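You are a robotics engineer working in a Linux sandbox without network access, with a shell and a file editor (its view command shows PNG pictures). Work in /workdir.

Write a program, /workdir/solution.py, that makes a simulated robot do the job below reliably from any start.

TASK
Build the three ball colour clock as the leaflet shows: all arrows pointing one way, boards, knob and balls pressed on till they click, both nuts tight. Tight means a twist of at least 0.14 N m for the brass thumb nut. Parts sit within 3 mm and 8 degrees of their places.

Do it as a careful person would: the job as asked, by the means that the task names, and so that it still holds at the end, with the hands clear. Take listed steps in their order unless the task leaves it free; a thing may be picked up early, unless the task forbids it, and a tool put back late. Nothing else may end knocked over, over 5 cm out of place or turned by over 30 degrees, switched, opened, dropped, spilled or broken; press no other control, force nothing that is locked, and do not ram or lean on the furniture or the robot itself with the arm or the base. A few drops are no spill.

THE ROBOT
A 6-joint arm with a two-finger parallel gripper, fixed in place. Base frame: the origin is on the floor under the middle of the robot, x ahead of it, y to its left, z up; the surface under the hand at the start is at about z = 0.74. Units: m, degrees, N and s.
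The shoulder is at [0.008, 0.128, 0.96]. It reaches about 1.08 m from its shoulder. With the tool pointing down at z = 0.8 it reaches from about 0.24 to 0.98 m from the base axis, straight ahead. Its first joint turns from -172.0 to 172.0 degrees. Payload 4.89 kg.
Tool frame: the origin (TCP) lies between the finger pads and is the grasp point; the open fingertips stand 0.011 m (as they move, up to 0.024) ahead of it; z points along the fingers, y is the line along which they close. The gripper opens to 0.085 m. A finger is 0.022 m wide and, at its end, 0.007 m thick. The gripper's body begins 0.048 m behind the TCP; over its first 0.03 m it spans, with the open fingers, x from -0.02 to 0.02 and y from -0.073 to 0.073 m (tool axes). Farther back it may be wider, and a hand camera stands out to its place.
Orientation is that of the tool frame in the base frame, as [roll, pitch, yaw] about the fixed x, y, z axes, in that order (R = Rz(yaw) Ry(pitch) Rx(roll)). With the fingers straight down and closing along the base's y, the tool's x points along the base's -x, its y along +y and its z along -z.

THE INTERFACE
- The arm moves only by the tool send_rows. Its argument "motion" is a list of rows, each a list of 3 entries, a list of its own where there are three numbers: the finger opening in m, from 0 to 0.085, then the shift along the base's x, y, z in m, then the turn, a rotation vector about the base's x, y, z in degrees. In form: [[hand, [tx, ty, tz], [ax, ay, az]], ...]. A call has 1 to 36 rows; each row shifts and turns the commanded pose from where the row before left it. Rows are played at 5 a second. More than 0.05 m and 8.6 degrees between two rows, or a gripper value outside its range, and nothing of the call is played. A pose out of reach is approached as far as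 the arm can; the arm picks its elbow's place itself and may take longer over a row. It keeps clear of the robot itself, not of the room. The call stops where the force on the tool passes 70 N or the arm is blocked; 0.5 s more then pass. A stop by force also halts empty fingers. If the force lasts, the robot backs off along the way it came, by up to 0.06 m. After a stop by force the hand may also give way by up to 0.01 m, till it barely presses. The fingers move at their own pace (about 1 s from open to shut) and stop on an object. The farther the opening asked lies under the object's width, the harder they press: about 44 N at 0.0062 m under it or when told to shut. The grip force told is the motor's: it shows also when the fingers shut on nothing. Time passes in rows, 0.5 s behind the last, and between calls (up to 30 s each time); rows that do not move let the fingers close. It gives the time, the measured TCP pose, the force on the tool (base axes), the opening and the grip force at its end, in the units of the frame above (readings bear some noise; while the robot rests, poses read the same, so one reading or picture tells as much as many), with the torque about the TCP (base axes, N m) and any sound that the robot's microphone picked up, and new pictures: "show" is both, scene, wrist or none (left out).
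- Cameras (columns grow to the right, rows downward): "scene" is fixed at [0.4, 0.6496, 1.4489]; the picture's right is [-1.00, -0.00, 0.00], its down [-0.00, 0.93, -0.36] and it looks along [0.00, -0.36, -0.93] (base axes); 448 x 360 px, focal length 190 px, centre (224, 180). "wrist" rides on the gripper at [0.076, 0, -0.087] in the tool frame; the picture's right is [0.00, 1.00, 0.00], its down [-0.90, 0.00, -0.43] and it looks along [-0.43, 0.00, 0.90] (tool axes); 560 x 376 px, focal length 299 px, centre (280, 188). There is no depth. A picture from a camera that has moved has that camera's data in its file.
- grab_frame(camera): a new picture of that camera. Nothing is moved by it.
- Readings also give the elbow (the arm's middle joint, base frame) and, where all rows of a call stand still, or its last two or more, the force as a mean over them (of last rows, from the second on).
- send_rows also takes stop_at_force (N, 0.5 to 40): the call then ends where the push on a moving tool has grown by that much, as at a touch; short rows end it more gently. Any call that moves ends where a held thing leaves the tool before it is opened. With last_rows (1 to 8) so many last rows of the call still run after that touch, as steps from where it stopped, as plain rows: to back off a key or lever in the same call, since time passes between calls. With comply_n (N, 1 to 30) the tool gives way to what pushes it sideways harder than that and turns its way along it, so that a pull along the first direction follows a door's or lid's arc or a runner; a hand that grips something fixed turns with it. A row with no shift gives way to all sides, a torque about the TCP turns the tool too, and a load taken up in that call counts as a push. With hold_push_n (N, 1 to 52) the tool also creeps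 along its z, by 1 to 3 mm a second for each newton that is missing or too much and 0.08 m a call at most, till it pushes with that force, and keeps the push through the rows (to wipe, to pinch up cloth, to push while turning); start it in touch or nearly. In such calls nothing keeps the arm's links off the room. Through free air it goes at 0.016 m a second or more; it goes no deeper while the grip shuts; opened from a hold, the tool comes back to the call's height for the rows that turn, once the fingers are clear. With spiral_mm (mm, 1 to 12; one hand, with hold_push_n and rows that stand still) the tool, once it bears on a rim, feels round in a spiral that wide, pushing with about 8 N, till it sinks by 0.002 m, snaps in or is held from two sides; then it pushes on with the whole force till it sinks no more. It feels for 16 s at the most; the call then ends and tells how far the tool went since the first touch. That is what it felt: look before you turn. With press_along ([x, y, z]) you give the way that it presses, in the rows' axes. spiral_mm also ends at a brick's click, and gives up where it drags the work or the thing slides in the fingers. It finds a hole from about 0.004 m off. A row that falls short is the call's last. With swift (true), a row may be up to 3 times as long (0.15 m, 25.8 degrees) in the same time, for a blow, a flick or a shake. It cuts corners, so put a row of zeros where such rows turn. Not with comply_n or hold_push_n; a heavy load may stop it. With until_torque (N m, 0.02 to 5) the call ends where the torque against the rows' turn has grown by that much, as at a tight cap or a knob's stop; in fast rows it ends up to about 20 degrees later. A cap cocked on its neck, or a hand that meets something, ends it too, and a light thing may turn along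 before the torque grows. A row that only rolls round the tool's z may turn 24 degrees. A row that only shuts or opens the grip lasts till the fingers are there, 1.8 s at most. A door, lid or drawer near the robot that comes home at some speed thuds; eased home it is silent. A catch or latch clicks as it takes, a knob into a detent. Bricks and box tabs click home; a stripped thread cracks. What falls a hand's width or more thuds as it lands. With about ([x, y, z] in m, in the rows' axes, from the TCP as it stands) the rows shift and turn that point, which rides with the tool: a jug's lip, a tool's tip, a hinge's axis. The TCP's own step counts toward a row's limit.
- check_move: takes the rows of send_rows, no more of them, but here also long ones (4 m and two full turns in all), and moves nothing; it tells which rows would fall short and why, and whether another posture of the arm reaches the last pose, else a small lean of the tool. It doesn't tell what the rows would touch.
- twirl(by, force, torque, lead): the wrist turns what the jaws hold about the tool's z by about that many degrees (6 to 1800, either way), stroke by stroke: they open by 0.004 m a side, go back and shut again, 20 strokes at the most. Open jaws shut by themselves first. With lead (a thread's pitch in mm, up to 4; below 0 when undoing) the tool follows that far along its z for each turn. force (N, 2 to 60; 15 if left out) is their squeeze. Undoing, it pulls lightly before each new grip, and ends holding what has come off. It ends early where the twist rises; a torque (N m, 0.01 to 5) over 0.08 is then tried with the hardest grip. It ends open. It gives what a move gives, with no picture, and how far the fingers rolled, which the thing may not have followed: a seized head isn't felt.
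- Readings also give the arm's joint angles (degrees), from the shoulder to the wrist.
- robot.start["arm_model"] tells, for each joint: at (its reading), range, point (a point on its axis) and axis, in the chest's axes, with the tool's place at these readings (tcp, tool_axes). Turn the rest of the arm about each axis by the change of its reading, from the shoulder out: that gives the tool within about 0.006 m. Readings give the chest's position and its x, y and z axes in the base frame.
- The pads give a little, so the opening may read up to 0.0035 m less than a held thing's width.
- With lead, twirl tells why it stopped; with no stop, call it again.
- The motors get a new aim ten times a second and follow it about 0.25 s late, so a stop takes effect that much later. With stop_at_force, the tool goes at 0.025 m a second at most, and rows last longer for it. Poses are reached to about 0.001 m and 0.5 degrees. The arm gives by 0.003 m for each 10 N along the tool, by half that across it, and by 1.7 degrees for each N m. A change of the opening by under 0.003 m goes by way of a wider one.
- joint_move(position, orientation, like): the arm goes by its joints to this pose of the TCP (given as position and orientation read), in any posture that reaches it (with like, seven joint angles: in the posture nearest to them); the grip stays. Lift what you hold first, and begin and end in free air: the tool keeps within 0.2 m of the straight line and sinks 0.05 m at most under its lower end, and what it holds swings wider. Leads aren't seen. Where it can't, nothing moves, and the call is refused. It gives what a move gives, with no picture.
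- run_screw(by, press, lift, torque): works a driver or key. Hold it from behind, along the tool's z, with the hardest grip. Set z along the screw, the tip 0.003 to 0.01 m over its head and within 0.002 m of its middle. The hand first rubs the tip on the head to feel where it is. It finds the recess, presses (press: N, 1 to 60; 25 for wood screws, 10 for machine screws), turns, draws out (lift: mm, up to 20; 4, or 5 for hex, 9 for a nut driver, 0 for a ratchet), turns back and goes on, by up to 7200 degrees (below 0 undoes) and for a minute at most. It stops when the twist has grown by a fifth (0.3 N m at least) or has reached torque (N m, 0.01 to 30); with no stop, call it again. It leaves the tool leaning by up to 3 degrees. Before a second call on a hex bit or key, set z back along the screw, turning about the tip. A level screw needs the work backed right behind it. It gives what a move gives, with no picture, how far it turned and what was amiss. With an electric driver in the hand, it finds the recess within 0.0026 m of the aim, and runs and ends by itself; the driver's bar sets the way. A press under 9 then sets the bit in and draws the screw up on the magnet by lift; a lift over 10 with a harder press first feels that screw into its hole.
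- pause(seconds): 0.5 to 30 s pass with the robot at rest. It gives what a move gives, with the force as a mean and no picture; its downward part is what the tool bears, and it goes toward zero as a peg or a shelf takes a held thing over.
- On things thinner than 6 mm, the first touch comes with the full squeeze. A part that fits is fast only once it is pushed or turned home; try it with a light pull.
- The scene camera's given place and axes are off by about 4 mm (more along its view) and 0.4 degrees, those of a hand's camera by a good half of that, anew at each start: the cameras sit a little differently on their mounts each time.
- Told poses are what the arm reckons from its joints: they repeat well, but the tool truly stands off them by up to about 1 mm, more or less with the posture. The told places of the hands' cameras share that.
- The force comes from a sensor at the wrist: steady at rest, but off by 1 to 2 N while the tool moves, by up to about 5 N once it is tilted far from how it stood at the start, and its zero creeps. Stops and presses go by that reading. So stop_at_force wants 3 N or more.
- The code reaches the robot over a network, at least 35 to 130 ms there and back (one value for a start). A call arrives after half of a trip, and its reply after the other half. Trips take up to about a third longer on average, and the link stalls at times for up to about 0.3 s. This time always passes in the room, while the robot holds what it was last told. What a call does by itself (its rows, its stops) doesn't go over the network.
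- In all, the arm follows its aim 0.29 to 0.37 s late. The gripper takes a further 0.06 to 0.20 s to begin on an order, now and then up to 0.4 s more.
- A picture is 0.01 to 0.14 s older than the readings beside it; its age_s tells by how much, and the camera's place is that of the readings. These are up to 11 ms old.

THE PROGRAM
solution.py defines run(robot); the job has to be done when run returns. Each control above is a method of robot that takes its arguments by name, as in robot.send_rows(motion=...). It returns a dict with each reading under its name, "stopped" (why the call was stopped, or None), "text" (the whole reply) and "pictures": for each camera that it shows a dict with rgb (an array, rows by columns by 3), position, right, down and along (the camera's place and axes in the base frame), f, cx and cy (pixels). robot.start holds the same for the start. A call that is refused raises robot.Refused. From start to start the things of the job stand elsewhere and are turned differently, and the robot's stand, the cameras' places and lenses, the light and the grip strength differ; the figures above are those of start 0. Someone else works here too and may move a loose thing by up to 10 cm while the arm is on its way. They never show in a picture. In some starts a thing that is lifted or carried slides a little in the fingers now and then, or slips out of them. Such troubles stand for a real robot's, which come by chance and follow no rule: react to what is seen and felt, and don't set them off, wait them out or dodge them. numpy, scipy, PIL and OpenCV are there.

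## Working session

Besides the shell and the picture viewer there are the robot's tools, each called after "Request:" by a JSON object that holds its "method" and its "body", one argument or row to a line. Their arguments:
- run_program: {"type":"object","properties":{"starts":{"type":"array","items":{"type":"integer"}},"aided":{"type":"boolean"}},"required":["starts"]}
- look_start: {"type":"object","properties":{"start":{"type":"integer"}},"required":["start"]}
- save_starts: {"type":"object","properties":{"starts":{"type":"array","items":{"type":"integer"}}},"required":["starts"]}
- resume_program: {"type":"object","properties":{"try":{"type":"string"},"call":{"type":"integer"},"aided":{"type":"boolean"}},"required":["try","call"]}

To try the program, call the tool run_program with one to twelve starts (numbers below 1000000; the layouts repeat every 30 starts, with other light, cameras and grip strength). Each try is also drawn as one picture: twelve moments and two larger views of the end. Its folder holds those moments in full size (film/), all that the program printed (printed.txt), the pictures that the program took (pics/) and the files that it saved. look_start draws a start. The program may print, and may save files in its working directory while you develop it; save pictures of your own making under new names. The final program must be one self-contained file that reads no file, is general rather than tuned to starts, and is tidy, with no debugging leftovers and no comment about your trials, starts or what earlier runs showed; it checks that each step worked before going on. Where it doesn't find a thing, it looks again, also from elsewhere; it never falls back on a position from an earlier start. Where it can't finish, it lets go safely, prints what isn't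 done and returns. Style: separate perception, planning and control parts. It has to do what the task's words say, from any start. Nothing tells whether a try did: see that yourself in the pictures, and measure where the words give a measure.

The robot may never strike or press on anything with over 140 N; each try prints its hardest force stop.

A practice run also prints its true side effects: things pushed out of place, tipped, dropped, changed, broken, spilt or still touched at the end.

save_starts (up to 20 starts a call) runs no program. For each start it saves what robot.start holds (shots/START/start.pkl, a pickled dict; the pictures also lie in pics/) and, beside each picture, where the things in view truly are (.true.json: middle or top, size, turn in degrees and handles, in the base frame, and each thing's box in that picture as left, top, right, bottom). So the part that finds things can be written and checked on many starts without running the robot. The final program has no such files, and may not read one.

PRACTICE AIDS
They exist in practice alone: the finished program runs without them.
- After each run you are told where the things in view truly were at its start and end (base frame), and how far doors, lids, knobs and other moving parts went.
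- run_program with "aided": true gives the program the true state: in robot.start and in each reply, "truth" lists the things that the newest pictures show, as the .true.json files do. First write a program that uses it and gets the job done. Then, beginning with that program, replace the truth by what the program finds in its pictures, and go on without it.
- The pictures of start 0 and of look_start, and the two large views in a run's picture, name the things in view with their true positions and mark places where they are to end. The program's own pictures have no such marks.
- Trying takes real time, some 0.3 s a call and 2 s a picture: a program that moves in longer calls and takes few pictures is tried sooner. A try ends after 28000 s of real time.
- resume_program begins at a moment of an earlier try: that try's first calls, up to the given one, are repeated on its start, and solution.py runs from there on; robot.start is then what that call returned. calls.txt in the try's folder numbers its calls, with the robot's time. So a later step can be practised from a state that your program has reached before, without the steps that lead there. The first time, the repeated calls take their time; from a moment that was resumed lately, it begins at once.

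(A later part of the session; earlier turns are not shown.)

```bash
cd /workdir; cat src/n_job.py src/m_hands.py
```

```text
# ======================================================================== the job

SEEN = 0.43


class Stuck(Exception):
    """A part is on its seat but won't come home; trying again would only do harm."""


class Placing:
    """A part that has gone onto its seat: its turn there, the clicks heard before, and whether it felt fast."""

    def __init__(self, stance, clicks):
        self.stance, self.clicks, self.fast = stance, clicks, False


def persevere(name, action, recover, attempts=8):
    """Tries an action, putting things right after each failure; tells whether it got through."""
    for attempt in range(attempts):
        try:
            if attempt:
                recover()
            action()
            return True
        except Stuck as stuck:
            print("%s: %s" % (name, stuck))
            break
        except Exception as trouble:
            print("%s: %s" % (name, trouble))
            if not isinstance(trouble, Trouble): import traceback; log(traceback.format_exc()[-700:])  #D
    return False


class Job:
    """Follows the leaflet, checks each step before going on, and strikes it off the list of steps that are left."""

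    def __init__(self, arm, bench, left):
        self.arm, self.bench, self.left = arm, bench, left
        ways = Ways(bench, arm.reach, arm.balked)
        self.eyes, self.planner = Eyes(arm, ways), Planner(ways)
        self.hands = Hands(arm, self.eyes, self.planner)
        self.placed = self.lost = None

    def make_room(self, thing):
        """Moves a part that can't be taken squarely to a free place, or else moves its nearest neighbour."""
        thing.merit = 0.0
        if thing.kind not in ("bar", "blue", "ball"):
            lump, loose = thing.lump(), self.bench.loose
            loose[loose.index(thing)] = lump
            grasp = self.planner.plan(lump, None, self.arm.pose)
            if grasp:
                self.hands.pick(lump, grasp)
                self.hands.park()
                return
            loose[loose.index(lump)] = thing
        beside = [t for t in self.bench.near(thing.middle, 0.05 + thing.shape.size[0] / 2) if t in self.bench.loose]
        for other in sorted(beside, key=lambda t: gap(t.middle, thing.middle))[1:]:
            other = other in self.bench.loose and self.eyes.inspect(other)
            grasp = other and self.planner.plan(other, None, self.arm.pose)
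            if grasp:
                self.hands.pick(other, grasp)
                self.hands.park()
                return
        raise Trouble("there is no way to take the part")

    def take(self, step):
        """Gets a step's part into the hand as its seat needs it, turning it over on the mat if need be."""
        for _ in range(8):
            thing = self.eyes.find(step.kind)
            grasp = self.planner.plan(thing, step, self.arm.pose)
            if grasp is None:
                log("  no grasp at", self.bench.mat.local(thing.middle))  #D
                self.make_room(thing)
                continue
            log("  grasp", "direct" if grasp.direct else "staged", "pitch", grasp.pitch, "off", grasp.offset, "cost", round(grasp.cost, 2), "margin", round((grasp.opening - grasp.width) * 500, 1), "at", self.bench.mat.local(thing.middle))  #D
            self.hands.pick(thing, grasp)
            if grasp.direct and self.planner.seating(self.arm.held, grasp.width, step, -0.5 * MM):
                return
            self.hands.park()
        raise Trouble("the part doesn't come upright")

    def confirm(self, step):
        """Looks whether the part just placed is in its place, and helps it home if need be."""
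        bench, placed = self.bench, self.placed
        for attempt in range(4):
            found = self.eyes.measure(step, placed.stance)
            seated = Thing(step.kind, bench.seat(step) @ placed.stance)
            fast = self.arm.clicks > placed.clicks if step.clicks else placed.fast
            aside, height, turned = misplacement(found, seated)
            log("  measured", aside * 1000, height * 1000, turned, round(found.merit, 2), "fast", fast, against_truth(self.arm, found))  #D
            seen = found.merit > SEEN
            home = seen and aside < 0.0025 and abs(height) < 0.002 and turned < 7
            if fast and (home or step.clicks):
                bench.fitted.append(seated.at(bench.base.inverse() @ (found if home else seated).pose))
                self.placed = self.eyes.memory = None
                return
            if not seen and attempt == 0:
                continue
            if not seen or aside > 0.004 or height > step.entry:
                bench.loose += [found] * seen
                self.placed, self.lost = None, found
                raise Trouble("the part isn't on its seat")
            placed.fast = self.hands.refasten(step, found)
        raise Stuck("the part doesn't come home")

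    def fit(self, step):
        """Puts one part on, or goes on with the one that is already on its seat."""
        log(step.name, "t =", self.arm.reply["time"], "call", self.arm.robot.calls); keep_state(self)  #D
        if self.eyes.memory is None:
            self.eyes.remember()
        if self.placed is None:
            self.take(step)
            clicks = self.arm.clicks
            self.placed = Placing(self.hands.enter(step), clicks)
            self.placed.fast = self.hands.fasten(step, clicks)
        self.confirm(step)

    def review(self):
        """Looks at the whole clock; the step of a part that has come off is to be done again."""
        bench, eyes = self.bench, self.eyes
        eyes.remember()
        view = eyes.memory[0]
        if not eyes.track([view]):
            eyes.regain_base()
        doubted = [i for i, thing in enumerate(bench.clock()[1:]) if is_missing(view, bench, thing)]
        gone = [i for i in doubted if eyes.measure(LEAFLET[i], Pose()).merit < SEEN]
        log("review", doubted, gone)  #D
        self.left += [LEAFLET[i] for i in gone]
        bench.fitted = [part for i, part in enumerate(bench.fitted) if i not in gone]

    def recover(self):
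        """Gets the hand empty and clear, and looks for a part that it has lost."""
        arm, hands = self.arm, self.hands
        if self.placed is not None:
            hands.release()
        elif hands.holds() and "left the tool" not in arm.stopped:
            arm.rise(0.015 * Z)
            hands.park()
        elif arm.held:
            self.lost = arm.part()
            hands.release()
        elif arm.opening < WIDE:
            hands.withdraw()
        elif arm.stopped:
            arm.rise(0.03 * Z)
        lost, self.lost = self.lost, None
        if lost:
            self.eyes.trace(lost.kind, lost.middle)

    def stand_clear(self):
        """Puts down what the hand holds, and lifts the hand away."""
        if not persevere("putting down", self.recover, lambda: None, 2) and self.arm.held:
            self.arm.push(0.15, TOUCH, 0.003)
            self.hands.release()
        self.arm.rise(0.08 * Z)

    def work(self):
        """Does the steps that are left, in their order; tells whether it got through."""
        while self.left and persevere(self.left[0].name, lambda: self.fit(self.left[0]), self.recover):
            del self.left[0]
        return not self.left

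    def build(self, scene):
        if persevere("looking round", lambda: self.eyes.explore(scene), self.recover, 3) and self.work():
            persevere("last look", self.review, self.recover, 2)
            self.work()
        self.stand_clear()


def run(robot):
    arm, scene, left = Arm(robot), View(robot.start["pictures"]["scene"]), list(LEAFLET)
    try:
        Job(arm, find_bench(arm, scene), left).build(scene)
    except Trouble as trouble:
        print(trouble)
    print("Not done: " + ", ".join(step.name for step in left) if left else "The clock is built.")
# ======================================================================== control: handling parts

TOUCH = 5.0
PRESSES = (11, 18, 28)
TWISTS = (0.21, 0.21, 0.19, 0.175, 0.175, 0.16)
NUT_IN_HAND = Thing("nut", Pose(HAND_DOWN, (fingertip(0.021) + LOWEST_TIP["nut"]) * Z))


class Hands:
    """Takes, carries, seats and tightens parts. grasp is the way in which the last part was taken."""

    def __init__(self, arm, eyes, planner):
        self.arm, self.eyes, self.planner = arm, eyes, planner
        self.ways, self.bench, self.grasp = planner.ways, planner.bench, None

    def go(self, pose):
        arm = self.arm
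        route = self.ways.route(arm.pose, pose, arm.width, arm.held)
        if not route:
            raise Trouble("there is no way to get there")
        arm.follow(route, 0.03 if arm.held else 0.04)

    def pick(self, thing, grasp):
        """Takes a part, after a last look at it, and lifts it clear."""
        arm, back = self.arm, backward(grasp.tool)
        arm.set_fingers(grasp.opening)
        self.go(grasp.tool.shifted(0.04 * back))
        last = fit(thing.shape, thing.pose, [arm.look()], [1.5, 1.5, 0.2, 0.2, 0.2, 1.5], (3, 2, 1.5))
        log("  last look", departure(last.pose, thing.pose), round(last.support, 2), last.count)  #D
        in_sight = last.count > 25 and not thing.vague
        if in_sight and last.support < 0.3:
            raise Trouble("the part is no longer there")
        tool = last.pose @ grasp.held.pose.inverse() if in_sight and last.support > 0.45 else grasp.tool
        arm.align(tool.shifted(0.03 * back))
        arm.follow([tool.shifted(0.008 * back)], 0.003, stop_at_force=6)
        arm.follow([tool], 0.0015, stop_at_force=6)
        short = arm.pose.local(tool.p) * [1, 0, 1]
        arm.set_fingers(0.0)
        self.grasp = grasp
        if thing.vague:
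            grasp.width = max(arm.width, 0.014)
        log("  gripped", round(arm.width * 1000, 1), round(grasp.width * 1000, 1), arm.reply["finger_force"], arm.reply["ft_force"], short * 1000)  #D
        if not -0.0065 < arm.width - grasp.width < 0.0025:
            arm.balked.append(tool)
            self.release()
            raise Trouble("the fingers didn't close on the part")
        arm.held = grasp.held.at(grasp.held.pose.shifted(short))
        self.bench.loose.remove(thing)
        arm.follow([arm.pose.shifted(0.012 * Z)], 0.004)
        arm.rise(0.035 * back)
        view = self.check_hold(grasp.direct)
        if thing.kind in BOARDS and grasp.direct and is_reversed(view, arm.held):
            arm.held = arm.held.at(arm.held.pose @ flat_pose([0, 0, 0], 180))
            raise Trouble("the arrow doesn't point as it seemed to")

    def holds(self):
        return self.arm.held is not None and self.arm.width > self.grasp.width - 0.008

    def check_hold(self, strict=True):
        """Looks how the part sits in the fingers now; gives the view."""
        arm = self.arm
        if not self.holds():
            raise Trouble("the part slipped out of the fingers")
        view = arm.look()
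        pose, support = find_held(view, arm.held)
        log("  held", departure(pose, arm.held.pose), round(support, 2), reversed_support(view, arm.held.at(pose)), "w", arm.width * 1000, against_truth(arm, arm.held.at(arm.pose @ pose)))  #D
        if support > 0.35 and not arm.held.vague:
            arm.held = arm.held.at(pose)
        elif support < 0.28 and strict:
            raise Trouble("the part has shifted in the fingers")
        return view

    def release(self):
        """Opens the fingers a little, draws them clear, and opens them wide."""
        self.arm.set_fingers(max(self.arm.width, self.grasp.width) + 0.007)
        self.arm.held = None
        self.withdraw()

    def withdraw(self):
        arm = self.arm
        arm.rise(0.045 * backward(arm.pose))
        if self.ways.room([arm.pose], WIDE) < 0.005:
            arm.rise(0.03 * Z)
        arm.set_fingers(WIDE)

    def park(self):
        """Puts the held part down on the mat, as near upright as may be, and elsewhere if something is in the way."""
        arm, grasp, spots = self.arm, self.grasp, self.planner.free_spots(self.arm.held)
        for last in (False, True):
            found = self.planner.parking(arm.held, grasp.width, grasp.pitch, spots)
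            if not found:
                raise Trouble("there is no room to put the part down")
            log("  park", round(found[0], 1), self.bench.mat.local(found[1].p), np.round(hand_parts(found[1].R)[1]), "tilt", (found[1] @ arm.held.pose).tilt)  #D
            self.go(found[1].shifted(0.04 * Z))
            self.check_hold(False)
            lowest = self.ways.height(arm.pose, arm.width, arm.held) - MAT_TOP
            if not arm.push(lowest - 0.006, TOUCH, 0.003):
                arm.push(0.009, 3.5, 0.0007)
            elif not last:
                spots = [spot for spot in spots if gap(spot[1], arm.part().middle) > 0.05] or spots
                arm.rise(0.04 * Z)
                continue
            break
        self.bench.loose.append(arm.part())
        self.release()

    def hover(self, step, stance, height):
        """The tool's pose with the held part this high over its seat."""
        return (self.bench.seat(step) @ stance).shifted(height * Z) @ self.arm.held.pose.inverse()

    def height(self, step):
        """How high the held part is over its seat."""
        return self.arm.part().middle[2] - self.bench.seat(step)(self.arm.held.shape.middle)[2]

    def aim(self, step):
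        """Brings the held part just over its seat, by a look at both; gives its turn in the seat."""
        arm = self.arm
        for _ in range(3):
            seating = self.planner.seating(arm.held, self.grasp.width, step, -0.5 * MM)
            if not seating:
                raise Trouble("the part can't be seated as it sits in the fingers")
            stance, before = seating[1], arm.held
            self.go(self.hover(step, stance, step.entry + 0.012))
            if not self.eyes.track([self.check_hold()], [arm.part()]):
                self.eyes.regain_base()
            elif max(np.divide(before.pose.apart(arm.held.pose), (0.003, 5))) < 1:
                arm.align(self.hover(step, stance, step.entry + 0.004))
                return stance
        raise Trouble("the part doesn't stay over its seat")

    def enter(self, step):
        """Lowers the held part till it has gone onto its host, not just on top of it; gives its turn in the seat."""
        arm, clicks = self.arm, self.arm.clicks
        for feel in (0, 0) if step.kind == "ball" else (0, 0, 3, 5):
            stance = self.aim(step)
            arm.push(step.entry + 0.006, TOUCH)
            log("  touch", round(self.height(step) * 1000, 1), "entry", step.entry * 1000, arm.reply["ft_force"])  #D
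            if feel and arm.clicks == clicks and self.height(step) > step.caught:
                arm.send([arm.row()] * 2, hold_push_n=8, spiral_mm=feel)
                log("  spiral", round(self.height(step) * 1000, 1), arm.text.split("\n")[-2:])  #D
            height = self.height(step)
            unthreaded = step.kind == "nut" and height < 0.0015
            if self.holds() and (arm.clicks > clicks or height < step.caught) and not unthreaded:
                return stance
            arm.rise((0.01 + max(0.0, step.entry - height)) * Z)
            if unthreaded:
                raise Trouble("the nut doesn't meet its thread")
        if step.kind == "ball":
            arm.held.unseen = DIRECTIONS[DIRECTIONS[:, 2] < -0.2]
        raise Trouble("the part doesn't go on")

    def press(self, clicks):
        """Presses down harder and harder till there is one more click; tells whether it came."""
        for force in PRESSES:
            if self.arm.clicks == clicks:
                self.arm.push(0.008 + force * 0.0005, force)
                log("  press", force, self.arm.reply["ft_force"], self.arm.stopped[:20])  #D
        return self.arm.clicks > clicks

    def fasten(self, step, clicks):
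        """Presses or screws the held part home and lets it go; tells whether it was felt or heard to be fast."""
        if step.kind == "nut":
            fast = self.screw(step)
        elif step.clicks:
            fast = self.press(clicks)
        else:
            fast = True
            if self.height(step) > 0.0015:
                self.arm.push(self.height(step) + 0.005, 9)
        self.release()
        return fast

    def refasten(self, step, thing):
        """Tries again to get a part home that stands on its seat; tells whether it was felt or heard to be fast."""
        if step.kind != "nut":
            return self.thumb(thing) or not step.clicks
        self.surround(step, thing.pose.p[2] - self.bench.seat(step).p[2], NUT_TURN)
        self.arm.set_fingers(0.0)
        self.arm.held = NUT_IN_HAND
        return self.fasten(step, self.arm.clicks)

    def thumb(self, thing):
        """Presses on a part, or on the higher end of the bar, with the shut fingertips; tells whether it clicked."""
        arm, clicks = self.arm, self.arm.clicks
        end = 0.07 * np.sign(thing.pose.R[2, 0]) * (thing.kind == "bar")
        top = thing.pose(thing.shape.middle + end * X) + Z * thing.shape.size[2] / 2
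        arm.set_fingers(0.0)
        for yaw in (90, -90, 0, 180):
            over = Pose(hand(self.bench.base.yaw + yaw), top + (0.008 + fingertip(0.0)) * Z)
            if self.ways.reaches(over) and self.ways.room([over], 0.0) > 0.002:
                self.go(over)
                arm.push(0.03, TOUCH)
                self.press(clicks)
                arm.rise(0.045 * Z)
                break
        arm.set_fingers(WIDE)
        return arm.clicks > clicks

    def surround(self, step, height, sweep):
        """Sets the open fingers round a nut this high on its stud, with the wrist free to turn on by sweep."""
        arm = self.arm
        tool = Pose(hand(hand_parts(arm.pose.R)[0]), self.bench.seat(step).p + (height + NUT_IN_HAND.pose.p[2]) * Z)
        tool = tool.turned(turn(max(0.0, arm.reach.solve(tool)[0][5] + sweep - MOST_ROLL) * Z))
        away = arm.opening == WIDE
        arm.set_fingers(self.grasp.width + 0.007)
        arm.held = None
        if away:
            self.go(tool.shifted(0.02 * Z))
        arm.follow([Pose(tool.R, [*tool.p[:2], arm.pose.p[2]])])
        arm.align(tool)

    def screw(self, step):
        """Starts the held nut on its thread, runs it down and tightens it; tells whether it is tight."""
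        arm = self.arm
        if self.height(step) > 0.003:
            axis = [float(a) for a in arm.part().middle - arm.pose.p]
            arm.send([arm.row(spin=-8 * Z)] * (NUT_TURN // 8), hold_push_n=4, about=axis)
        log("  started", self.height(step) * 1000, arm.reply["ft_force"], arm.torque)  #D
        self.surround(step, self.height(step), 100)
        for _ in range(4):
            arm.call("twirl", by=1000, force=15, torque=0.12, lead=1.0)
            log("  twirl", round(arm.pose.p[2] * 1000, 1), arm.width, arm.reply["joint angles"][-1], arm.text.split("\n")[-3:])  #D
            if arm.stopped or arm.width < self.grasp.width:
                break
        return "twist" in arm.stopped and self.tighten(step)

    def tighten(self, step):
        """Turns a nut that is down with the hardest grip, till the wrist has twice felt enough twist."""
        arm, reached = self.arm, 0
        for twist in TWISTS:
            self.surround(step, 0.0, 50)
            zero = arm.torque[2]
            arm.set_fingers(0.0)
            start = arm.pose  #D
            already = float(np.clip(arm.torque[2] - zero, -0.08, 0.02))
            arm.send([arm.row(spin=-Z)] * 36, until_torque=twist - already)
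            reached += "torque" in arm.stopped
            log("  tighten", twist, already, "torque" in arm.stopped, round(start.apart(arm.pose)[1], 1), arm.torque, arm.reply["finger_force"])  #D
            if reached == 2:
                break
        return reached > 0
```

```bash
cd /workdir; cat dev/rp.py; ls runs/036_start244/pics | tail -40; cat runs/036_start244/pics/$(ls runs/036_start244/pics | grep json | tail -1); cat src/l_eyes.py
```

```text
from lib import *
from PIL import Image
import json
def load_run(d):
    return pickle.load(open(f'/workdir/runs/{d}/log.pkl','rb'))
def view_of(d,L,i,mount=None):
    j=i
    while j>0 and 'position' not in L[j][2]: j-=1
    o=L[j][2] if j else L[0]
    pic=dict(L[i][2]['pictures']['wrist']); pic['rgb']=np.array(Image.open(sorted(glob.glob(f'/workdir/runs/{d}/pics/*_wrist.png'),key=lambda f:int(os.path.basename(f).split('_')[0]))[1+shots(L).index(i)]).convert('RGB'))
    v=View(pic,Pose(Rotation.from_euler('xyz',o['orientation'],degrees=True).as_matrix(),o['position']),o['gripper_width'],mount); v.truth=L[i][2].get('truth'); v.call=i
    return v
def shots(L): return [i for i in range(1,len(L)) if L[i][0]=='grab_frame']
def states(d): return pickle.load(open(f'/workdir/runs/{d}/states.pkl','rb'))
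def bench_of(st):
    P=lambda q: None if q is None else Pose(*q); T=lambda t: Thing(t[0],P(t[1]),merit=t[2],unseen=t[3])
    b=Bench(P(st['mat'])); b.leaflet=P(st['leaflet']); b.base=P(st['base']); b.fitted=[T(t) for t in st['fitted']]; b.loose=[T(t) for t in st['loose']]; b.mount=P(st['mount']); return b
def pose_at(L,i):
    while i>0 and 'position' not in L[i][2]: i-=1
    o=L[i][2] if i else L[0]; return tool_of(o['position'],o['orientation'])
def show(L,a,b):
    for i in range(a,min(b+1,len(L))):
        n,k,o=L[i]
        if n=='grab_frame': print(i,'grab'); continue
        m=k.get('motion',[]); 
        print(i,{x:y for x,y in k.items() if x!='motion'} or '',len(m),np.round(np.sum([r[1] for r in m],0)*1000) if m else '',np.round(np.sum([r[2] for r in m],0)) if m else '','p',np.round(o['position'],3),np.round(o['orientation']),'F',o['ft_force'],'w',o['gripper_width'],'j',np.round(np.delete(o['joint angles'],2)),(o['stopped'] or '')[:45],' | '.join(l[:200] for l in o['text'].split('\n') if 'reach' in l or l.startswith('heard')))
526_wrist.json
526_wrist.png
534_wrist.json
534_wrist.png
536_wrist.json
536_wrist.png
538_wrist.json
538_wrist.png
540_wrist.json
540_wrist.png
543_wrist.json
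543_wrist.png
545_wrist.json
545_wrist.png
548_wrist.json
548_wrist.png
556_wrist.json
556_wrist.png
558_wrist.json
558_wrist.png
564_wrist.json
564_wrist.png
577_wrist.json
577_wrist.png
579_wrist.json
579_wrist.png
581_wrist.json
581_wrist.png
583_wrist.json
583_wrist.png
586_wrist.json
586_wrist.png
588_wrist.json
588_wrist.png
591_wrist.json
591_wrist.png
599_wrist.json
599_wrist.png
602_wrist.json
602_wrist.png
{"position": [0.1201, 0.7467, 0.9193], "right": [0.2579, -0.9662, 0.0017], "down": [-0.7448, -0.2, -0.6366], "along": [0.6155, 0.1629, -0.7712], "f": 299.0, "cx": 280.0, "cy": 188.0, "age_s": 0.03}# ======================================================================== control: looking

ROUNDS = (((-0.3, 0.13), (-0.3, -0.08), (0, -0.08), (0.3, -0.08), (0.3, 0.13)),
          ((0.42, 0.16), (0.42, -0.08), (0.15, -0.1), (0.15, 0.12), (-0.15, 0.12), (-0.15, -0.1), (-0.42, -0.08),
           (-0.42, 0.16)))


class NoView(Trouble):
    """The hand's camera can't be taken to where it would show a place."""


def find_bench(arm, scene):
    """The bench, from the scene's picture; if that won't do, the hand's camera looks round from where it is."""
    views = [scene]
    for swing in (0, 60, -120, 0):
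        mat = find_mat(views)
        if mat:
            return Bench(mat)
        arm.follow([arm.pose.turned(turn(swing * Z)).shifted(0.03 * Z)])
        views.append(arm.look())
    raise Trouble("the mat isn't to be found")


class Eyes:
    """Takes the hand's camera to where it is needed, and keeps the bench up to date with what it shows.

    tumbled holds the kinds of parts that are also looked for on their sides and backs. memory holds a view of the
    whole clock as it is now, and the base's pose in it.
    """

    def __init__(self, arm, ways):
        self.arm, self.ways, self.bench = arm, ways, ways.bench
        self.rounds = itertools.cycle(ROUNDS)
        self.tumbled, self.memory = ROUND, None

    def view(self, point, distance, slant, earlier=(), apart=45):
        """A picture of a point, from another side than these earlier views."""
        arm, eyes = self.arm, [view.eye for view in earlier]
        return self.view_from(self.ways.viewpoints(point, distance, arm.pose, arm.opening, eyes, slant, apart))

    def view_from(self, poses):
        """A picture from the first of these poses that the hand can get to."""
        arm = self.arm
        for pose in itertools.islice(poses, 12):
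            route = self.ways.route(arm.pose, pose, arm.opening, arm.held)
            if route:
                arm.follow(route)
                view = arm.look()
                if arm.held:
                    view.cover(arm.held.shape, arm.part().pose)
                return view
        raise NoView("there is no place to look from")

    def views(self, point, distance, slants):
        found = []
        for slant in slants:
            found.append(self.view(point, distance, slant, found))
        return found

    def tour(self):
        """Pictures of the whole bench; each tour takes them from other places than the last."""
        return [self.view(self.bench.mat([x, y, 0]), 0.36, 10) for x, y in next(self.rounds)]

    def explore(self, scene):
        """Finds the leaflet and the base, calibrates the camera on the base, and finds the parts."""
        bench = self.bench
        views = [self.view(bench.mat([0, 0.1, 0]), 0.45, 20)]
        bench.leaflet = find_leaflet(views + [scene], bench.mat)
        self.find_base(views)
        close = self.views(bench.base([0, 0, 0.01]), 0.2, (5, 38, 38, 38, 38))
        found, mount = calibrate(SHAPES["base"], bench.base, close, Pose())
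        log("calib", found.pose.p * 1000, found.pose.yaw, found.pose.tilt, np.round(found.shares, 2), mount.p * 1000)  #D
        if min(found.shares) < 0.25:
            raise Trouble("the pictures of the base don't agree")
        bench.base, self.arm.mount = found.pose, mount
        views[0].mount(mount)
        views += self.tour()
        bench.mat = find_mat(views) or bench.mat
        step = bench.base.p[2] - bench.table - MAT_TOP
        bench.mat = bench.mat.shifted(step * Z * (abs(step) > 0.0025 and bench.base.tilt < 1))
        bench.leaflet = find_leaflet(views, bench.mat) or bench.leaflet
        self.take_stock(views)

    def find_base(self, views):
        for again in range(3):
            found = find_base(self.tour() if again else views, self.bench.mat)
            if found:
                self.bench.base = found
                return
        raise Trouble("the base isn't to be found")

    def take_stock(self, views):
        """Replaces the list of loose parts by what these views show."""
        bench = self.bench
        backdrops = [Backdrop(view, bench) for view in views]
        bar = list(filter(None, [bench.missing("bar") and find_bar(backdrops, bench)]))
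        bench.loose = bar + find_parts(backdrops, bench, bench.small_kinds(), bar, self.tumbled)
        log("stock", [(t.kind, round(float(t.merit), 2), round(t.pose.tilt)) for t in bench.loose])  #D

    def search(self, point):
        """Looks round a place for parts that have come to lie there."""
        bench = self.bench
        backdrops = [Backdrop(view, bench) for view in self.views(point, 0.3, (5, 25))]
        bench.loose = [t for t in bench.loose if gap(t.middle, point) > 0.12 or is_there(backdrops, bench, t)]
        if bench.missing("bar") and not any(thing.kind == "bar" for thing in bench.loose):
            bench.loose += filter(None, [find_bar(backdrops, bench)])
        bench.loose += find_parts(backdrops, bench, bench.small_kinds(), bench.loose, self.tumbled, (point, 0.16))
        log("search", [(t.kind, round(float(t.merit), 2), round(t.pose.tilt)) for t in bench.loose])  #D

    def search_bar(self, kind):
        """Looks for a part that has come to lie on the loose bar."""
        bench = self.bench
        bar = next((thing for thing in bench.loose if thing.kind == "bar"), None)
        if bar is None or kind == "bar":
            return
        views = self.views(bar.middle, 0.26, (5, 25, 25))
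        bar.pose = settle_bar(bar.pose, views, bench).pose
        backdrops = [Backdrop(view, bench) for view in views]
        for backdrop in backdrops:
            backdrop.discount(bar)
        others = [thing for thing in bench.loose if thing is not bar]
        bench.loose += find_parts(backdrops, bench, [kind], others, SMALL, (bar.middle, 0.12))
        log("on bar", [(t.kind, round(float(t.merit), 2), round(t.pose.tilt)) for t in bench.loose])  #D

    def remember(self):
        """Keeps a picture of the clock, against which a part that falls on it will show."""
        self.memory = self.view(self.bench.base([0, 0, 0.015]), 0.26, 5), self.bench.base

    def trace(self, kind, point):
        """Looks for a part that was lost near a point: on the clock, and on the bench round about."""
        bench, (earlier, base) = self.bench, self.memory
        self.tumbled = SMALL
        for _ in range(2):
            stood = bench.base
            view = self.view_from([bench.base @ base.inverse() @ earlier.tool])
            if not self.track([view]):
                self.regain_base()
            if gap(stood.p, bench.base.p) < 0.002:
                break
        backdrops = [Backdrop(view, bench)]
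        backdrops[0].recall(earlier, base, bench)
        spots = [spot for spot in backdrops[0].spots(bench.loose, bench.table) if bench.over_base(spot[0])]
        log("trace", [(np.round(bench.base.local(s[0]) * 1000), round(s[1] * 1e6)) for s in spots])  #D
        for middle, _, _ in spots[:3]:
            backdrops[1:] = [Backdrop(close, bench) for close in self.views(middle, 0.2, (25, 25))]
            found = (list(filter(None, [find_bar(backdrops, bench)])) if kind == "bar" else
                     find_parts(backdrops, bench, [kind], bench.loose, SMALL, (middle, 0.03)))
            bench.loose += found
            if found:
                break
        self.search(np.array([*point[:2], bench.ground(point)]))

    def inspect(self, guess):
        """Looks closely at a part and its neighbours; gives it as it really lies, or None if it has gone."""
        bench, backdrops, found = self.bench, [], guess
        others = [t for t in bench.loose if t is not guess]
        slants, apart = ((42, 42, 42, 10), 68) if guess.kind == "ball" else ((15, 35, 35, 25), 45)
        for slant in slants:
            earlier = [backdrop.view for backdrop in backdrops]
            view = self.view(found.middle, 0.21 if guess.kind == "bar" else 0.175, slant, earlier, apart)
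            backdrops = backdrops[-2:] + [Backdrop(view, bench)]
            if len(backdrops) >= (3 if found.kind == "ball" else 2):
                found = examine(backdrops, bench, found, others, self.tumbled)
                log("  inspect", guess.kind, "->", found.kind, round(found.merit, 2), "tilt", round(found.pose.tilt), against_truth(self.arm, found))  #D
                if not 0.2 < found.merit < 0.55:
                    break
        if found.kind == "ball":
            found = with_hole(found, guess, [b.view for b in backdrops])
        there = found.merit > 0.36
        others = [t for t in others if not there or gap(t.middle, found.middle) > 0.008]
        bench.loose = [t for t in others if gap(t.middle, found.middle) > 0.08 or is_there(backdrops, bench, t)]
        bench.loose += [found] if there else []
        around = found.middle, 0.08
        bench.loose += find_parts(backdrops, bench, bench.small_kinds(), bench.loose, self.tumbled, around)
        return found if there else None

    def find(self, kind):
        """A loose part of this kind, freshly seen from close by; the search is widened till there is one."""
        checked = []
        for where in ("last seen", "bench", "bar", "bench, any way up"):
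            if where == "bar":
                self.search_bar(kind)
            elif where != "last seen":
                self.tumbled = self.tumbled if where == "bench" else SMALL
                self.take_stock(self.tour())
            for _ in range(10):
                suspects = [t for t in self.bench.suspects(kind) if t not in checked]
                if not suspects:
                    break
                checked.append(suspects[0])
                with contextlib.suppress(NoView):
                    found = self.inspect(suspects[0])
                    checked.append(found)
                    if found and found.kind == kind:
                        return found
                    if not found and suspects[0].kind == kind:
                        self.search(suspects[0].middle)
        raise Trouble("no %s is to be found" % kind)

    def track(self, views, others=()):
        """Brings the base's pose up to date; tells whether these views show it about where it was."""
        for doubt in (1.0, 6.0):
            found = track_base(views, self.bench, doubt, others)
            log("  base", departure(found.pose, self.bench.base), round(found.support, 2), found.count)  #D
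            if found.support > 0.4:
                self.bench.base = found.pose
                return True
        return False

    def regain_base(self):
        """Finds the base again after it may have been moved."""
        views = self.views(self.bench.base.p, 0.3, (5, 25))
        if not self.track(views):
            self.find_base(views)
            if not self.track(self.views(self.bench.base.p, 0.22, (5, 35))):
                raise Trouble("the base isn't to be found")

    def measure(self, step, stance):
        """A part that should be on its seat, as two close views show it."""
        for _ in range(2):
            thing = Thing(step.kind, self.bench.seat(step) @ stance)
            views = self.views(thing.middle, 0.21 if step.kind == "bar" else 0.17, (25, 45))
            if self.track(views, [thing]):
                break
            self.regain_base()
        return find_seated(views, self.bench, thing.at(self.bench.seat(step) @ stance), step.entry)
```

```bash
cd /workdir; cat src/i_grasp.py src/g_bench.py
```

```text
# ======================================================================== planning: grasps and places

PITCHES = (0, -8, 8, -16, 16, -25, 25, -35, 35, -45, -55, -65)
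OFFSETS = {"ball": (0,), "peg": (0,), "bar": (0, -12, 12), "blue": (0, -6, 6, -14, 14, -24, 24)}
LOWEST_TIP = {"bar": -0.003, "peg": 0.0014, "knob": 0.0035, "spacer": 0.004, "nut": 0.0035}
MOST_LEAN = {"bar": 13, "nut": 3}
MOST_OFFSET = {"bar": 0.013, "blue": 0.007, "nut": 0.0}
GRIPPED_AS = {"knob": Shape([Drum(0, 0, 17.2, 0, 14, ORANGE)], [], 1.0)}
NUT_TURN, MOST_ROLL = 200, 150


class Grasp:
    """A way to take a part: the tool's pose, the part's width between the pads, and how awkward it is."""

    def __init__(self, thing, tool, width, pitch, offset, cost):
        self.tool, self.width, self.pitch, self.offset, self.cost = tool, width, pitch, offset, cost
        self.held = thing.at(tool.inverse() @ thing.pose)
        self.opening, self.direct = width, False


def backward(tool):
    """The way out from a grasp: between straight up and back along the fingers, and square to the closing line."""
    way = Z - tool.R[:, 2]
    return unit(way - (way @ tool.R[:, 1]) * tool.R[:, 1])


def grip_axes(thing):
    """The axes in which the fingers can take a part: they close along y, and z is its uppermost side."""
    R, axis = thing.pose.R, thing.pose.R[:, 2]
    if thing.kind in BOARDS + ("bar", "peg") and not thing.vague:
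        top = np.abs(R[2]).argmax()
        up = R[:, top] * np.sign(R[2, top])
        lines = [sign * R[:, i] for i in (0, 1) if i != top and thing.shape.size[i] < WIDE for sign in (-1, 1)]
    elif thing.kind == "ball" or abs(axis[2]) > 0.55:
        up = Z if thing.kind == "ball" else axis * np.sign(axis[2])
        lines = [turn(up * a) @ level(heading(axis) + 90) for a in range(0, 360, 15)]
    else:
        up = unit(Z - axis[2] * axis)
        lines = [turn(up * a) @ axis for a in range(0, 360, 90)]
    return [Pose(np.column_stack([np.cross(line, up), line, up]), thing.middle) for line in lines]


def pad_contact(thing, axes):
    """In these axes: a part's width, the height of its foot, and the points of it that a pad can touch."""
    skin = axes.local(thing.pose(thing.shape.skin))
    low, high = np.maximum(skin.min(0), -0.04), np.minimum(skin.max(0), 0.04)
    plane = np.stack(np.meshgrid(spread(low[0], high[0], MM), high[1] + 0.003, spread(low[2], high[2], MM / 2)), -1)
    plane = plane.reshape(-1, 3)
    away = thing.shape.distance(thing.pose.local(axes(plane)))
    return 2 * (high[1] + 0.003 - away.min()), low[2], plane[away < away.min() + 0.15 * MM] * [1, 0, 1]


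def grasps(thing, handle=None):
    """All the ways to take a part, or a handle on it, if nothing else were there; the handiest first."""
    if handle is None:
        handle = thing if thing.vague else Thing(thing.kind, thing.pose, GRIPPED_AS.get(thing.kind))
    found = []
    offsets = OFFSETS.get(handle.kind, (0, -3, 3, -6, 6, -9, 9))
    spare = LOWEST_TIP.get(handle.kind, 0.002) if handle.pose.tilt < 60 else 0.0016
    for axes in grip_axes(handle):
        width, foot, contact = pad_contact(handle, axes)
        centre, lowest, options = contact.mean(0), foot + spare, []
        for pitch in PITCHES:
            R, sin = hand(0, pitch), abs(np.sin(np.radians(pitch)))
            tip = centre + R[:, 2] * min(0.009, (lowest - centre[2]) * R[2, 2] + 0.006 * sin)
            tip[2] = max(tip[2], lowest + 0.011 * sin)
            for offset, higher in itertools.product(offsets, (0, 1.5, 3, 4.5, 6)):
                place = tip + np.array([offset, 0, higher]) * MM
                on_pad = (contact - place) @ R
                covered = ((np.abs(on_pad[:, 0]) < 0.0095) & (on_pad[:, 2] < -0.001)).sum()
                options.append((covered, pitch, offset * MM, higher, Pose(R, place - R[:, 2] * fingertip(width))))
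        most = max(option[0] for option in options)
        for covered, pitch, offset, higher, tool in options:
            if covered >= most * (0.95 if thing.kind == "ball" else 0.3):
                tool = axes @ tool
                cost = (3 * (1 - covered / most) + 0.1 * higher + 5 * abs(offset) / min(0.05, thing.shape.size[0])
                        + angle(tool.R[:, 2], -Z) / 40 + abs(tool.R[2, 1]) + abs(pitch) / 40)
                found.append(Grasp(thing, tool, width, pitch, offset, cost))
    return sorted(found, key=lambda grasp: grasp.cost)


def disorder(thing):
    """How far a part still has to be turned over, in degrees; for a ball with a lost hole, to bring that in sight."""
    if thing.unseen is not None:
        return float(np.degrees(np.arccos(np.clip(thing.unseen @ thing.pose.R[2], -1, 1))).mean())
    return min(thing.pose.tilt, 180 - thing.pose.tilt) if thing.kind == "spacer" else thing.pose.tilt


def upright_in(held, more=0.0):
    """Whether a held part can be brought upright with the fingers leaning no more than its seat allows."""
    lean = angle(held.pose.R[:, 2], -Z)
    lean = min(lean, 180 - lean) if held.kind == "spacer" else lean
    return lean < MOST_LEAN.get(held.kind, 27) + more and held.unseen is None


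class Planner:
    """Chooses how to take a part, and how to hold the hand where it is seated or put down."""

    def __init__(self, ways):
        self.ways, self.bench, self.reach = ways, ways.bench, ways.reach

    def plan(self, thing, step, now):
        """A grasp that serves for the step, if there is one; else one for putting the part down in a better way.

        Only of a ball that has settled on its hole is it known well enough where that is.
        """
        options, around, spots = grasps(thing), self.bench.near(thing.middle, 0.3), self.free_spots(thing)
        ready = step and (thing.kind != "ball" or thing.pose.tilt < 1)
        for direct, limit in ((True, 6.0 if ready else 0.0), (False, 30.0)):
            best = None
            if thing.kind == "bar" and not direct:
                options = grasps(thing, Thing("peg", thing.pose))
            for grasp in itertools.takewhile(lambda g: g.cost < limit, options):
                if direct and (abs(grasp.offset) > MOST_OFFSET.get(thing.kind, 0.0035) or not upright_in(grasp.held)):
                    continue
                cost = grasp.cost + abs(wrap(hand_parts(grasp.tool.R)[0] - hand_parts(now.R)[0])) / 600
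                cost += self.squeeze_in(grasp, thing, around, limit - cost)
                if cost < limit:
                    after = (self.seating(grasp.held, grasp.width, step) if direct
                             else self.parking(grasp.held, grasp.width, grasp.pitch, spots, limit - cost))
                    if after and cost + after[0] < limit:
                        best, limit, grasp.direct = grasp, cost + after[0], direct
            if best:
                return best
        return None

    def squeeze_in(self, grasp, thing, around, budget):
        """Sets how wide the fingers come to a grasp; gives how awkward that is, inf if there is no room."""
        tool = grasp.tool
        if budget <= 0 or not self.ways.reaches(tool, 0.004) or self.ways.shuns(tool):
            return np.inf
        others = [t for t in around if t is not thing]
        if self.ways.room([tool], grasp.width, others) < MM or not self.can_rise(tool):
            return np.inf
        sideways = [level(heading(tool.R[:, 1]) + a) for a in range(0, 360, 90)]
        for margin, slop, cost in ((0.006, 0.003, 0.0), (0.004, 0.002, 0.4), (0.003, 0.001, 1.2), (0.002, 0.0, 2.5)):
            grasp.opening = min(WIDE, grasp.width + 2 * margin)
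            way_in = [tool.shifted(d * backward(tool)) for d in (0, 0.006, 0.015, 0.03, 0.05)]
            astray = [tool.shifted(slop * way) for way in sideways]
            closing = np.linspace(grasp.opening, grasp.width, 5)[:-1]
            if cost < budget and all(self.ways.room(astray, opening, others) > MM for opening in closing) \
                    and self.ways.room(way_in, grasp.opening, around) > MM:
                return cost
        return np.inf

    def can_rise(self, tool):
        return self.ways.reaches(tool.shifted(0.065 * Z), 0.004)

    def can_release(self, tool, width, things, margin=0.8 * MM):
        return (self.ways.reaches(tool, 0.004) and self.can_rise(tool)
                and min(self.ways.room([tool], width + more, things) for more in (0, 0.008)) > margin)

    def seating(self, held, width, step, margin=0.8 * MM):
        """How awkward it is to seat a held part, and its best turn in the seat; None if it can't be done so."""
        seat = self.bench.seat(step)
        spins = (0,) if held.kind in BOARDS else (0, 180) if held.kind == "bar" else range(0, 360, 15)
        if not upright_in(held, 4):
            return None
        over, found = Pose().turned(turn(180 * X * (held.pose.R[2, 2] > 0)), held.shape.middle), []
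        for spin in spins:
            stance = flat_pose([0, 0, 0], spin) @ over
            tool = seat @ stance @ held.pose.inverse()
            cost = angle(tool.R[:, 2], -Z) / 25 + 2 * gap(tool(LENS.p), self.bench.base.p) + 4 * abs(tool.R[2, 1])
            found.append((cost + self.ways.shuns(tool.shifted(step.entry * Z)), stance, tool))
        around = self.bench.near(seat.p, 0.3)
        for cost, stance, tool in sorted(found, key=lambda f: f[0]):
            if self.can_release(tool, width, around, margin) and (held.kind != "nut" or self.can_screw(tool)):
                return cost, stance
        return None

    def can_screw(self, tool):
        return self.reach.solve(tool)[0][5] < MOST_ROLL - NUT_TURN

    def free_spots(self, thing):
        """Places on the mat with room to put a part down and take it again, each with how awkward it is.

        A ball is kept back from the table's front edge.
        """
        grid = np.stack(np.meshgrid(np.arange(-0.27, 0.28, 0.015), np.arange(-0.11, 0.11, 0.015), MAT_TOP), -1)
        grid = grid.reshape(-1, 3)
        others = [t for t in self.bench.things() if t is not thing and t.kind != "mat"] + [self.bench.fittings()]
        points = self.bench.mat(grid)
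        clear = np.min([t.shape.distance(t.pose.local(points)) for t in others], 0) - thing.shape.size[0] / 2
        inset = ([0.32, 0.14] - np.abs(grid[:, :2])).min(1) - min(0.04, thing.shape.size[0] / 2)
        cost = (np.maximum(0.05 - clear, 0) + np.maximum(0.035 - inset, 0)) * 40 + np.linalg.norm(points[:, :2], axis=1)
        cost += np.maximum(0.03 - grid[:, 1], 0) * 12 * (thing.kind == "ball")
        spots = []
        for i in np.argsort(cost):
            if (clear[i] > 0.004 or thing.kind == "bar") and all(gap(points[i], p) > 0.04 for _, p in spots):
                spots.append((cost[i] - cost.min(), points[i]))
        return spots[:40 if thing.kind == "bar" else 10]

    def parking(self, held, width, pitch, spots, budget=np.inf):
        """How awkward it is to put a held part down on the mat, turned as near upright as may be, and the tool's
        pose there; None if there is no room. If the fingers stand out under the part, it has to drop that far."""
        found, away = [], self.bench.mat.R[:, 1]
        for leaning in PITCHES:
            pose = Pose(hand(0, leaning), self.bench.table * Z)
            part = held.at(pose @ held.pose)
            foot = part.pose(held.shape.skin)[:, 2].min() - self.bench.table
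            drop = max(0.0, foot + MM - self.ways.height(pose, width))
            left, askew = disorder(part), held.kind != "ball" and (leaning - pitch) % 90 != 0
            on_end = abs(part.pose.R[2, 0]) * (held.kind in BOARDS)
            own = left / 8 + abs(leaning) / 50 + 6 * on_end + 30 * askew + (2 + 2 * drop / MM) * (drop > 0)
            for yaw in range(0, 360, 30) if own < budget else ():
                R = hand(self.bench.mat.yaw + yaw, leaning)
                top_away = (1 + R @ held.pose.R[:, 2] @ away) / 2 * (left > 20 and held.unseen is None)
                found += [(own + top_away + cost, R, point + drop * Z) for cost, point in spots]
        for cost, R, point in sorted(found, key=lambda f: f[0]):
            if cost >= budget:
                break
            part = lying(held.kind, R @ held.pose.R, point, point[2])
            tool = Pose(R, part.p - R @ held.pose.p)
            if self.ways.reaches(tool, 0.03) and not self.ways.shuns(tool):
                around = self.bench.near(point, 0.3)
                beside = [t for t in around if t.kind != "mat"] + [self.bench.fittings()]
                if self.bench.distance(part(held.shape.skin), beside).min() > 0.004 \
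                        and self.can_release(tool, width, around, 0.5 * MM) and self.can_right(held.at(part), beside):
                    return cost, tool
        return None

    def can_right(self, thing, beside):
        """Whether the hand can come to a part that lies on its side in the way that it needs to stand it up."""
        if not 45 < thing.pose.tilt < 135 or thing.unseen is not None:
            return True
        tool = Pose(hand(heading(-thing.pose.R[:, 2]), 25), thing.middle + 0.02 * Z)
        opening = min(WIDE, thing.shape.size[0] + 0.012)
        return self.ways.reaches(tool) and self.ways.room([tool], opening, beside) > 0.002


# ======================================================================== planning: the bench and the hand

class Thing:
    """Something on the bench or in the hand. The merit tells how well the pictures bear it out.

    A ball's hole is taken to lie at its -z; if it doesn't, unseen holds the directions where it may still be.
    """

    def __init__(self, kind, pose, shape=None, merit=1.0, unseen=None):
        self.kind, self.pose, self.shape, self.merit = kind, pose, shape or SHAPES[kind], merit
        self.unseen = unseen

    def at(self, pose):
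        return Thing(self.kind, pose, self.shape, self.merit, self.unseen)

    @property
    def middle(self):
        return self.pose(self.shape.middle)

    @property
    def vague(self):
        return self.shape is not SHAPES[self.kind]

    def lump(self):
        """The thing as an upright drum that would hold it, for taking it in whatever way there is room."""
        skin = self.pose(self.shape.skin)
        low, across = skin[:, 2].min(), 2 * np.linalg.norm((skin - self.middle)[:, :2], axis=1).max()
        drum = Drum(0, 0, across / MM, 0, np.ptp(skin[:, 2]) / MM, GROUND)
        return Thing(self.kind, flat_pose([*self.middle[:2], low]), Shape([drum], [], 1.0), self.merit)


def misplacement(thing, wanted):
    """How far a part is to the side of where it is wanted, how far over it, and by how much it is turned."""
    turned = angle(thing.pose.R[:, 2], wanted.pose.R[:, 2]) if thing.kind in ROUND else thing.pose.apart(wanted.pose)[1]
    return gap(thing.middle, wanted.middle), thing.middle[2] - wanted.middle[2], turned * (thing.kind != "ball")


class Bench:
    """What is known of the bench. The mat's axes: x along it, y away from the robot, the origin on the table."""

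    def __init__(self, mat):
        self.mat, self.leaflet, self.base = mat, None, None
        self.fitted, self.loose = [], []

    @property
    def table(self):
        return self.mat.p[2]

    def ground(self, point):
        on_mat = SLAB.distance(self.mat.local(point) * [1, 1, 0] + MM * Z) < 0
        return self.table + MAT_TOP * on_mat

    def over_base(self, point):
        return self.base is not None and bool((np.abs(self.base.local(point)[:2]) < [0.11, 0.063]).all())

    def floors(self, point):
        """The heights at which a part may lie about a point: the ground's, the clock's or the loose bar's."""
        bar = [t for t in self.loose if t.kind == "bar" and (np.abs(t.pose.local(point)[:2]) < [0.108, 0.019]).all()]
        beneath = self.clock() * self.over_base(point) + bar
        if not beneath:
            return [self.ground(point)]
        eye = np.array([point[0], point[1], self.table + 5.0])
        around = np.stack(np.meshgrid(*[spread(-0.01, 0.01, 0.004)] * 2, -5.0), -1).reshape(-1, 3)
        depths = Group(beneath).cast(eye, unit(around), False)[0]
        heights, counts = np.unique(np.round(np.maximum(eye[2] - depths, self.ground(point)), 3), return_counts=True)
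        return [heights[i] for i in np.argsort(-counts)[:2]]

    def sunk(self, thing):
        """How deep a thing would be in the table, the mat or the clock."""
        solid = [Thing("slab", self.mat)] + self.clock() * self.over_base(thing.middle)
        if any(np.linalg.norm(part.middle - thing.middle) < 0.008 for part in solid[2:]):
            return np.inf
        return -self.distance(thing.pose(thing.shape.skin), solid).min()

    def clock(self):
        """The base and the parts on it."""
        if self.base is None:
            return []
        return [Thing("base", self.base)] + [Thing(part.kind, self.base @ part.pose) for part in self.fitted]

    def host(self, step):
        return next(thing for thing in self.clock() if thing.kind == step.host)

    def seat(self, step):
        return self.host(step).pose @ step.seat

    def missing(self, kind):
        """How many parts of a kind are still to go on."""
        return sum(step.kind == kind for step in LEAFLET) - sum(part.kind == kind for part in self.fitted)

    def small_kinds(self):
        return [kind for kind in SMALL if self.missing(kind)]

    def suspects(self, kind):
        """The loose things that may be of this kind: those taken for it, then those of which there are too many.

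        One that lies on the clock comes first.
        """
        kinds = [thing.kind for thing in self.loose]
        spare = [t for t in self.loose if t.kind != kind and kinds.count(t.kind) > self.missing(t.kind)]
        own = [t for t in self.loose if t.kind == kind]
        return sorted(own, key=lambda t: -t.merit - self.over_base(t.middle)) + sorted(spare, key=lambda t: t.merit)

    def fittings(self):
        """The rails and pegs on the mat."""
        return Thing("fittings", self.mat)

    def fixtures(self):
        behind = Thing("back", self.mat) if self.leaflet is None else Thing("leaflet", self.leaflet)
        return [Thing("mat", self.mat), Thing("wall", self.mat), behind]

    def things(self):
        return self.fixtures() + self.clock() + self.loose

    def near(self, point, radius):
        return [t for t in self.things() if t.shape.distance(t.pose.local([point]), 0.0)[0] < radius]

    def distance(self, points, things):
        found = points[..., 2] - self.table
        for thing in things:
            found = np.minimum(found, thing.shape.distance(thing.pose.local(points)))
        return found


@functools.lru_cache(64)
def hand_balls(opening):
    """The hand as balls in the tool's axes: their middles and radii."""
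    half, tip = opening / 2, fingertip(opening)
    rows = [(0.0, 7.0, 11.0), (5.0, 7.5, 11.0), (10.0, 8.0, 11.0), (15.0, 12.0, 11.0), (22.0, 14.0, 11.0),
            (30.0, 14.0, 11.0)]
    balls = [(x * MM, side * (half + y * MM), tip - back * MM, 0.0) for back, thick, wide in rows for side in (-1, 1)
             for x in np.linspace(-wide, wide, 6) for y in (0.0, thick)]
    for side, x in itertools.product((-1, 1), (-0.006, 0.006)):
        balls += [(x, side * (half + 0.011), tip - 0.045, 0.011), (x, side * (half / 2 + 0.036), tip - 0.060, 0.014),
                  (x, side * (half / 2 + 0.036), tip - 0.080, 0.015)]
    balls += [(0, y, -0.068, 0.021) for y in (-0.02, 0, 0.02)] + [(0, 0, -0.11, 0.043)]
    balls += [(*0.04 * level(a)[:2], z, 0.02) for a in range(0, 360, 36) for z in (-0.123, -0.148, -0.173, -0.2)]
    balls += [(0.082, y, -0.099, 0.024) for y in (-0.025, 0, 0.025)]
    return np.array(balls)[:, :3], np.array(balls)[:, 3]


def stacked(poses, points):
    """The same points at many poses."""
    return points @ np.array([pose.R.T for pose in poses]) + np.array([pose.p for pose in poses])[:, None]
```

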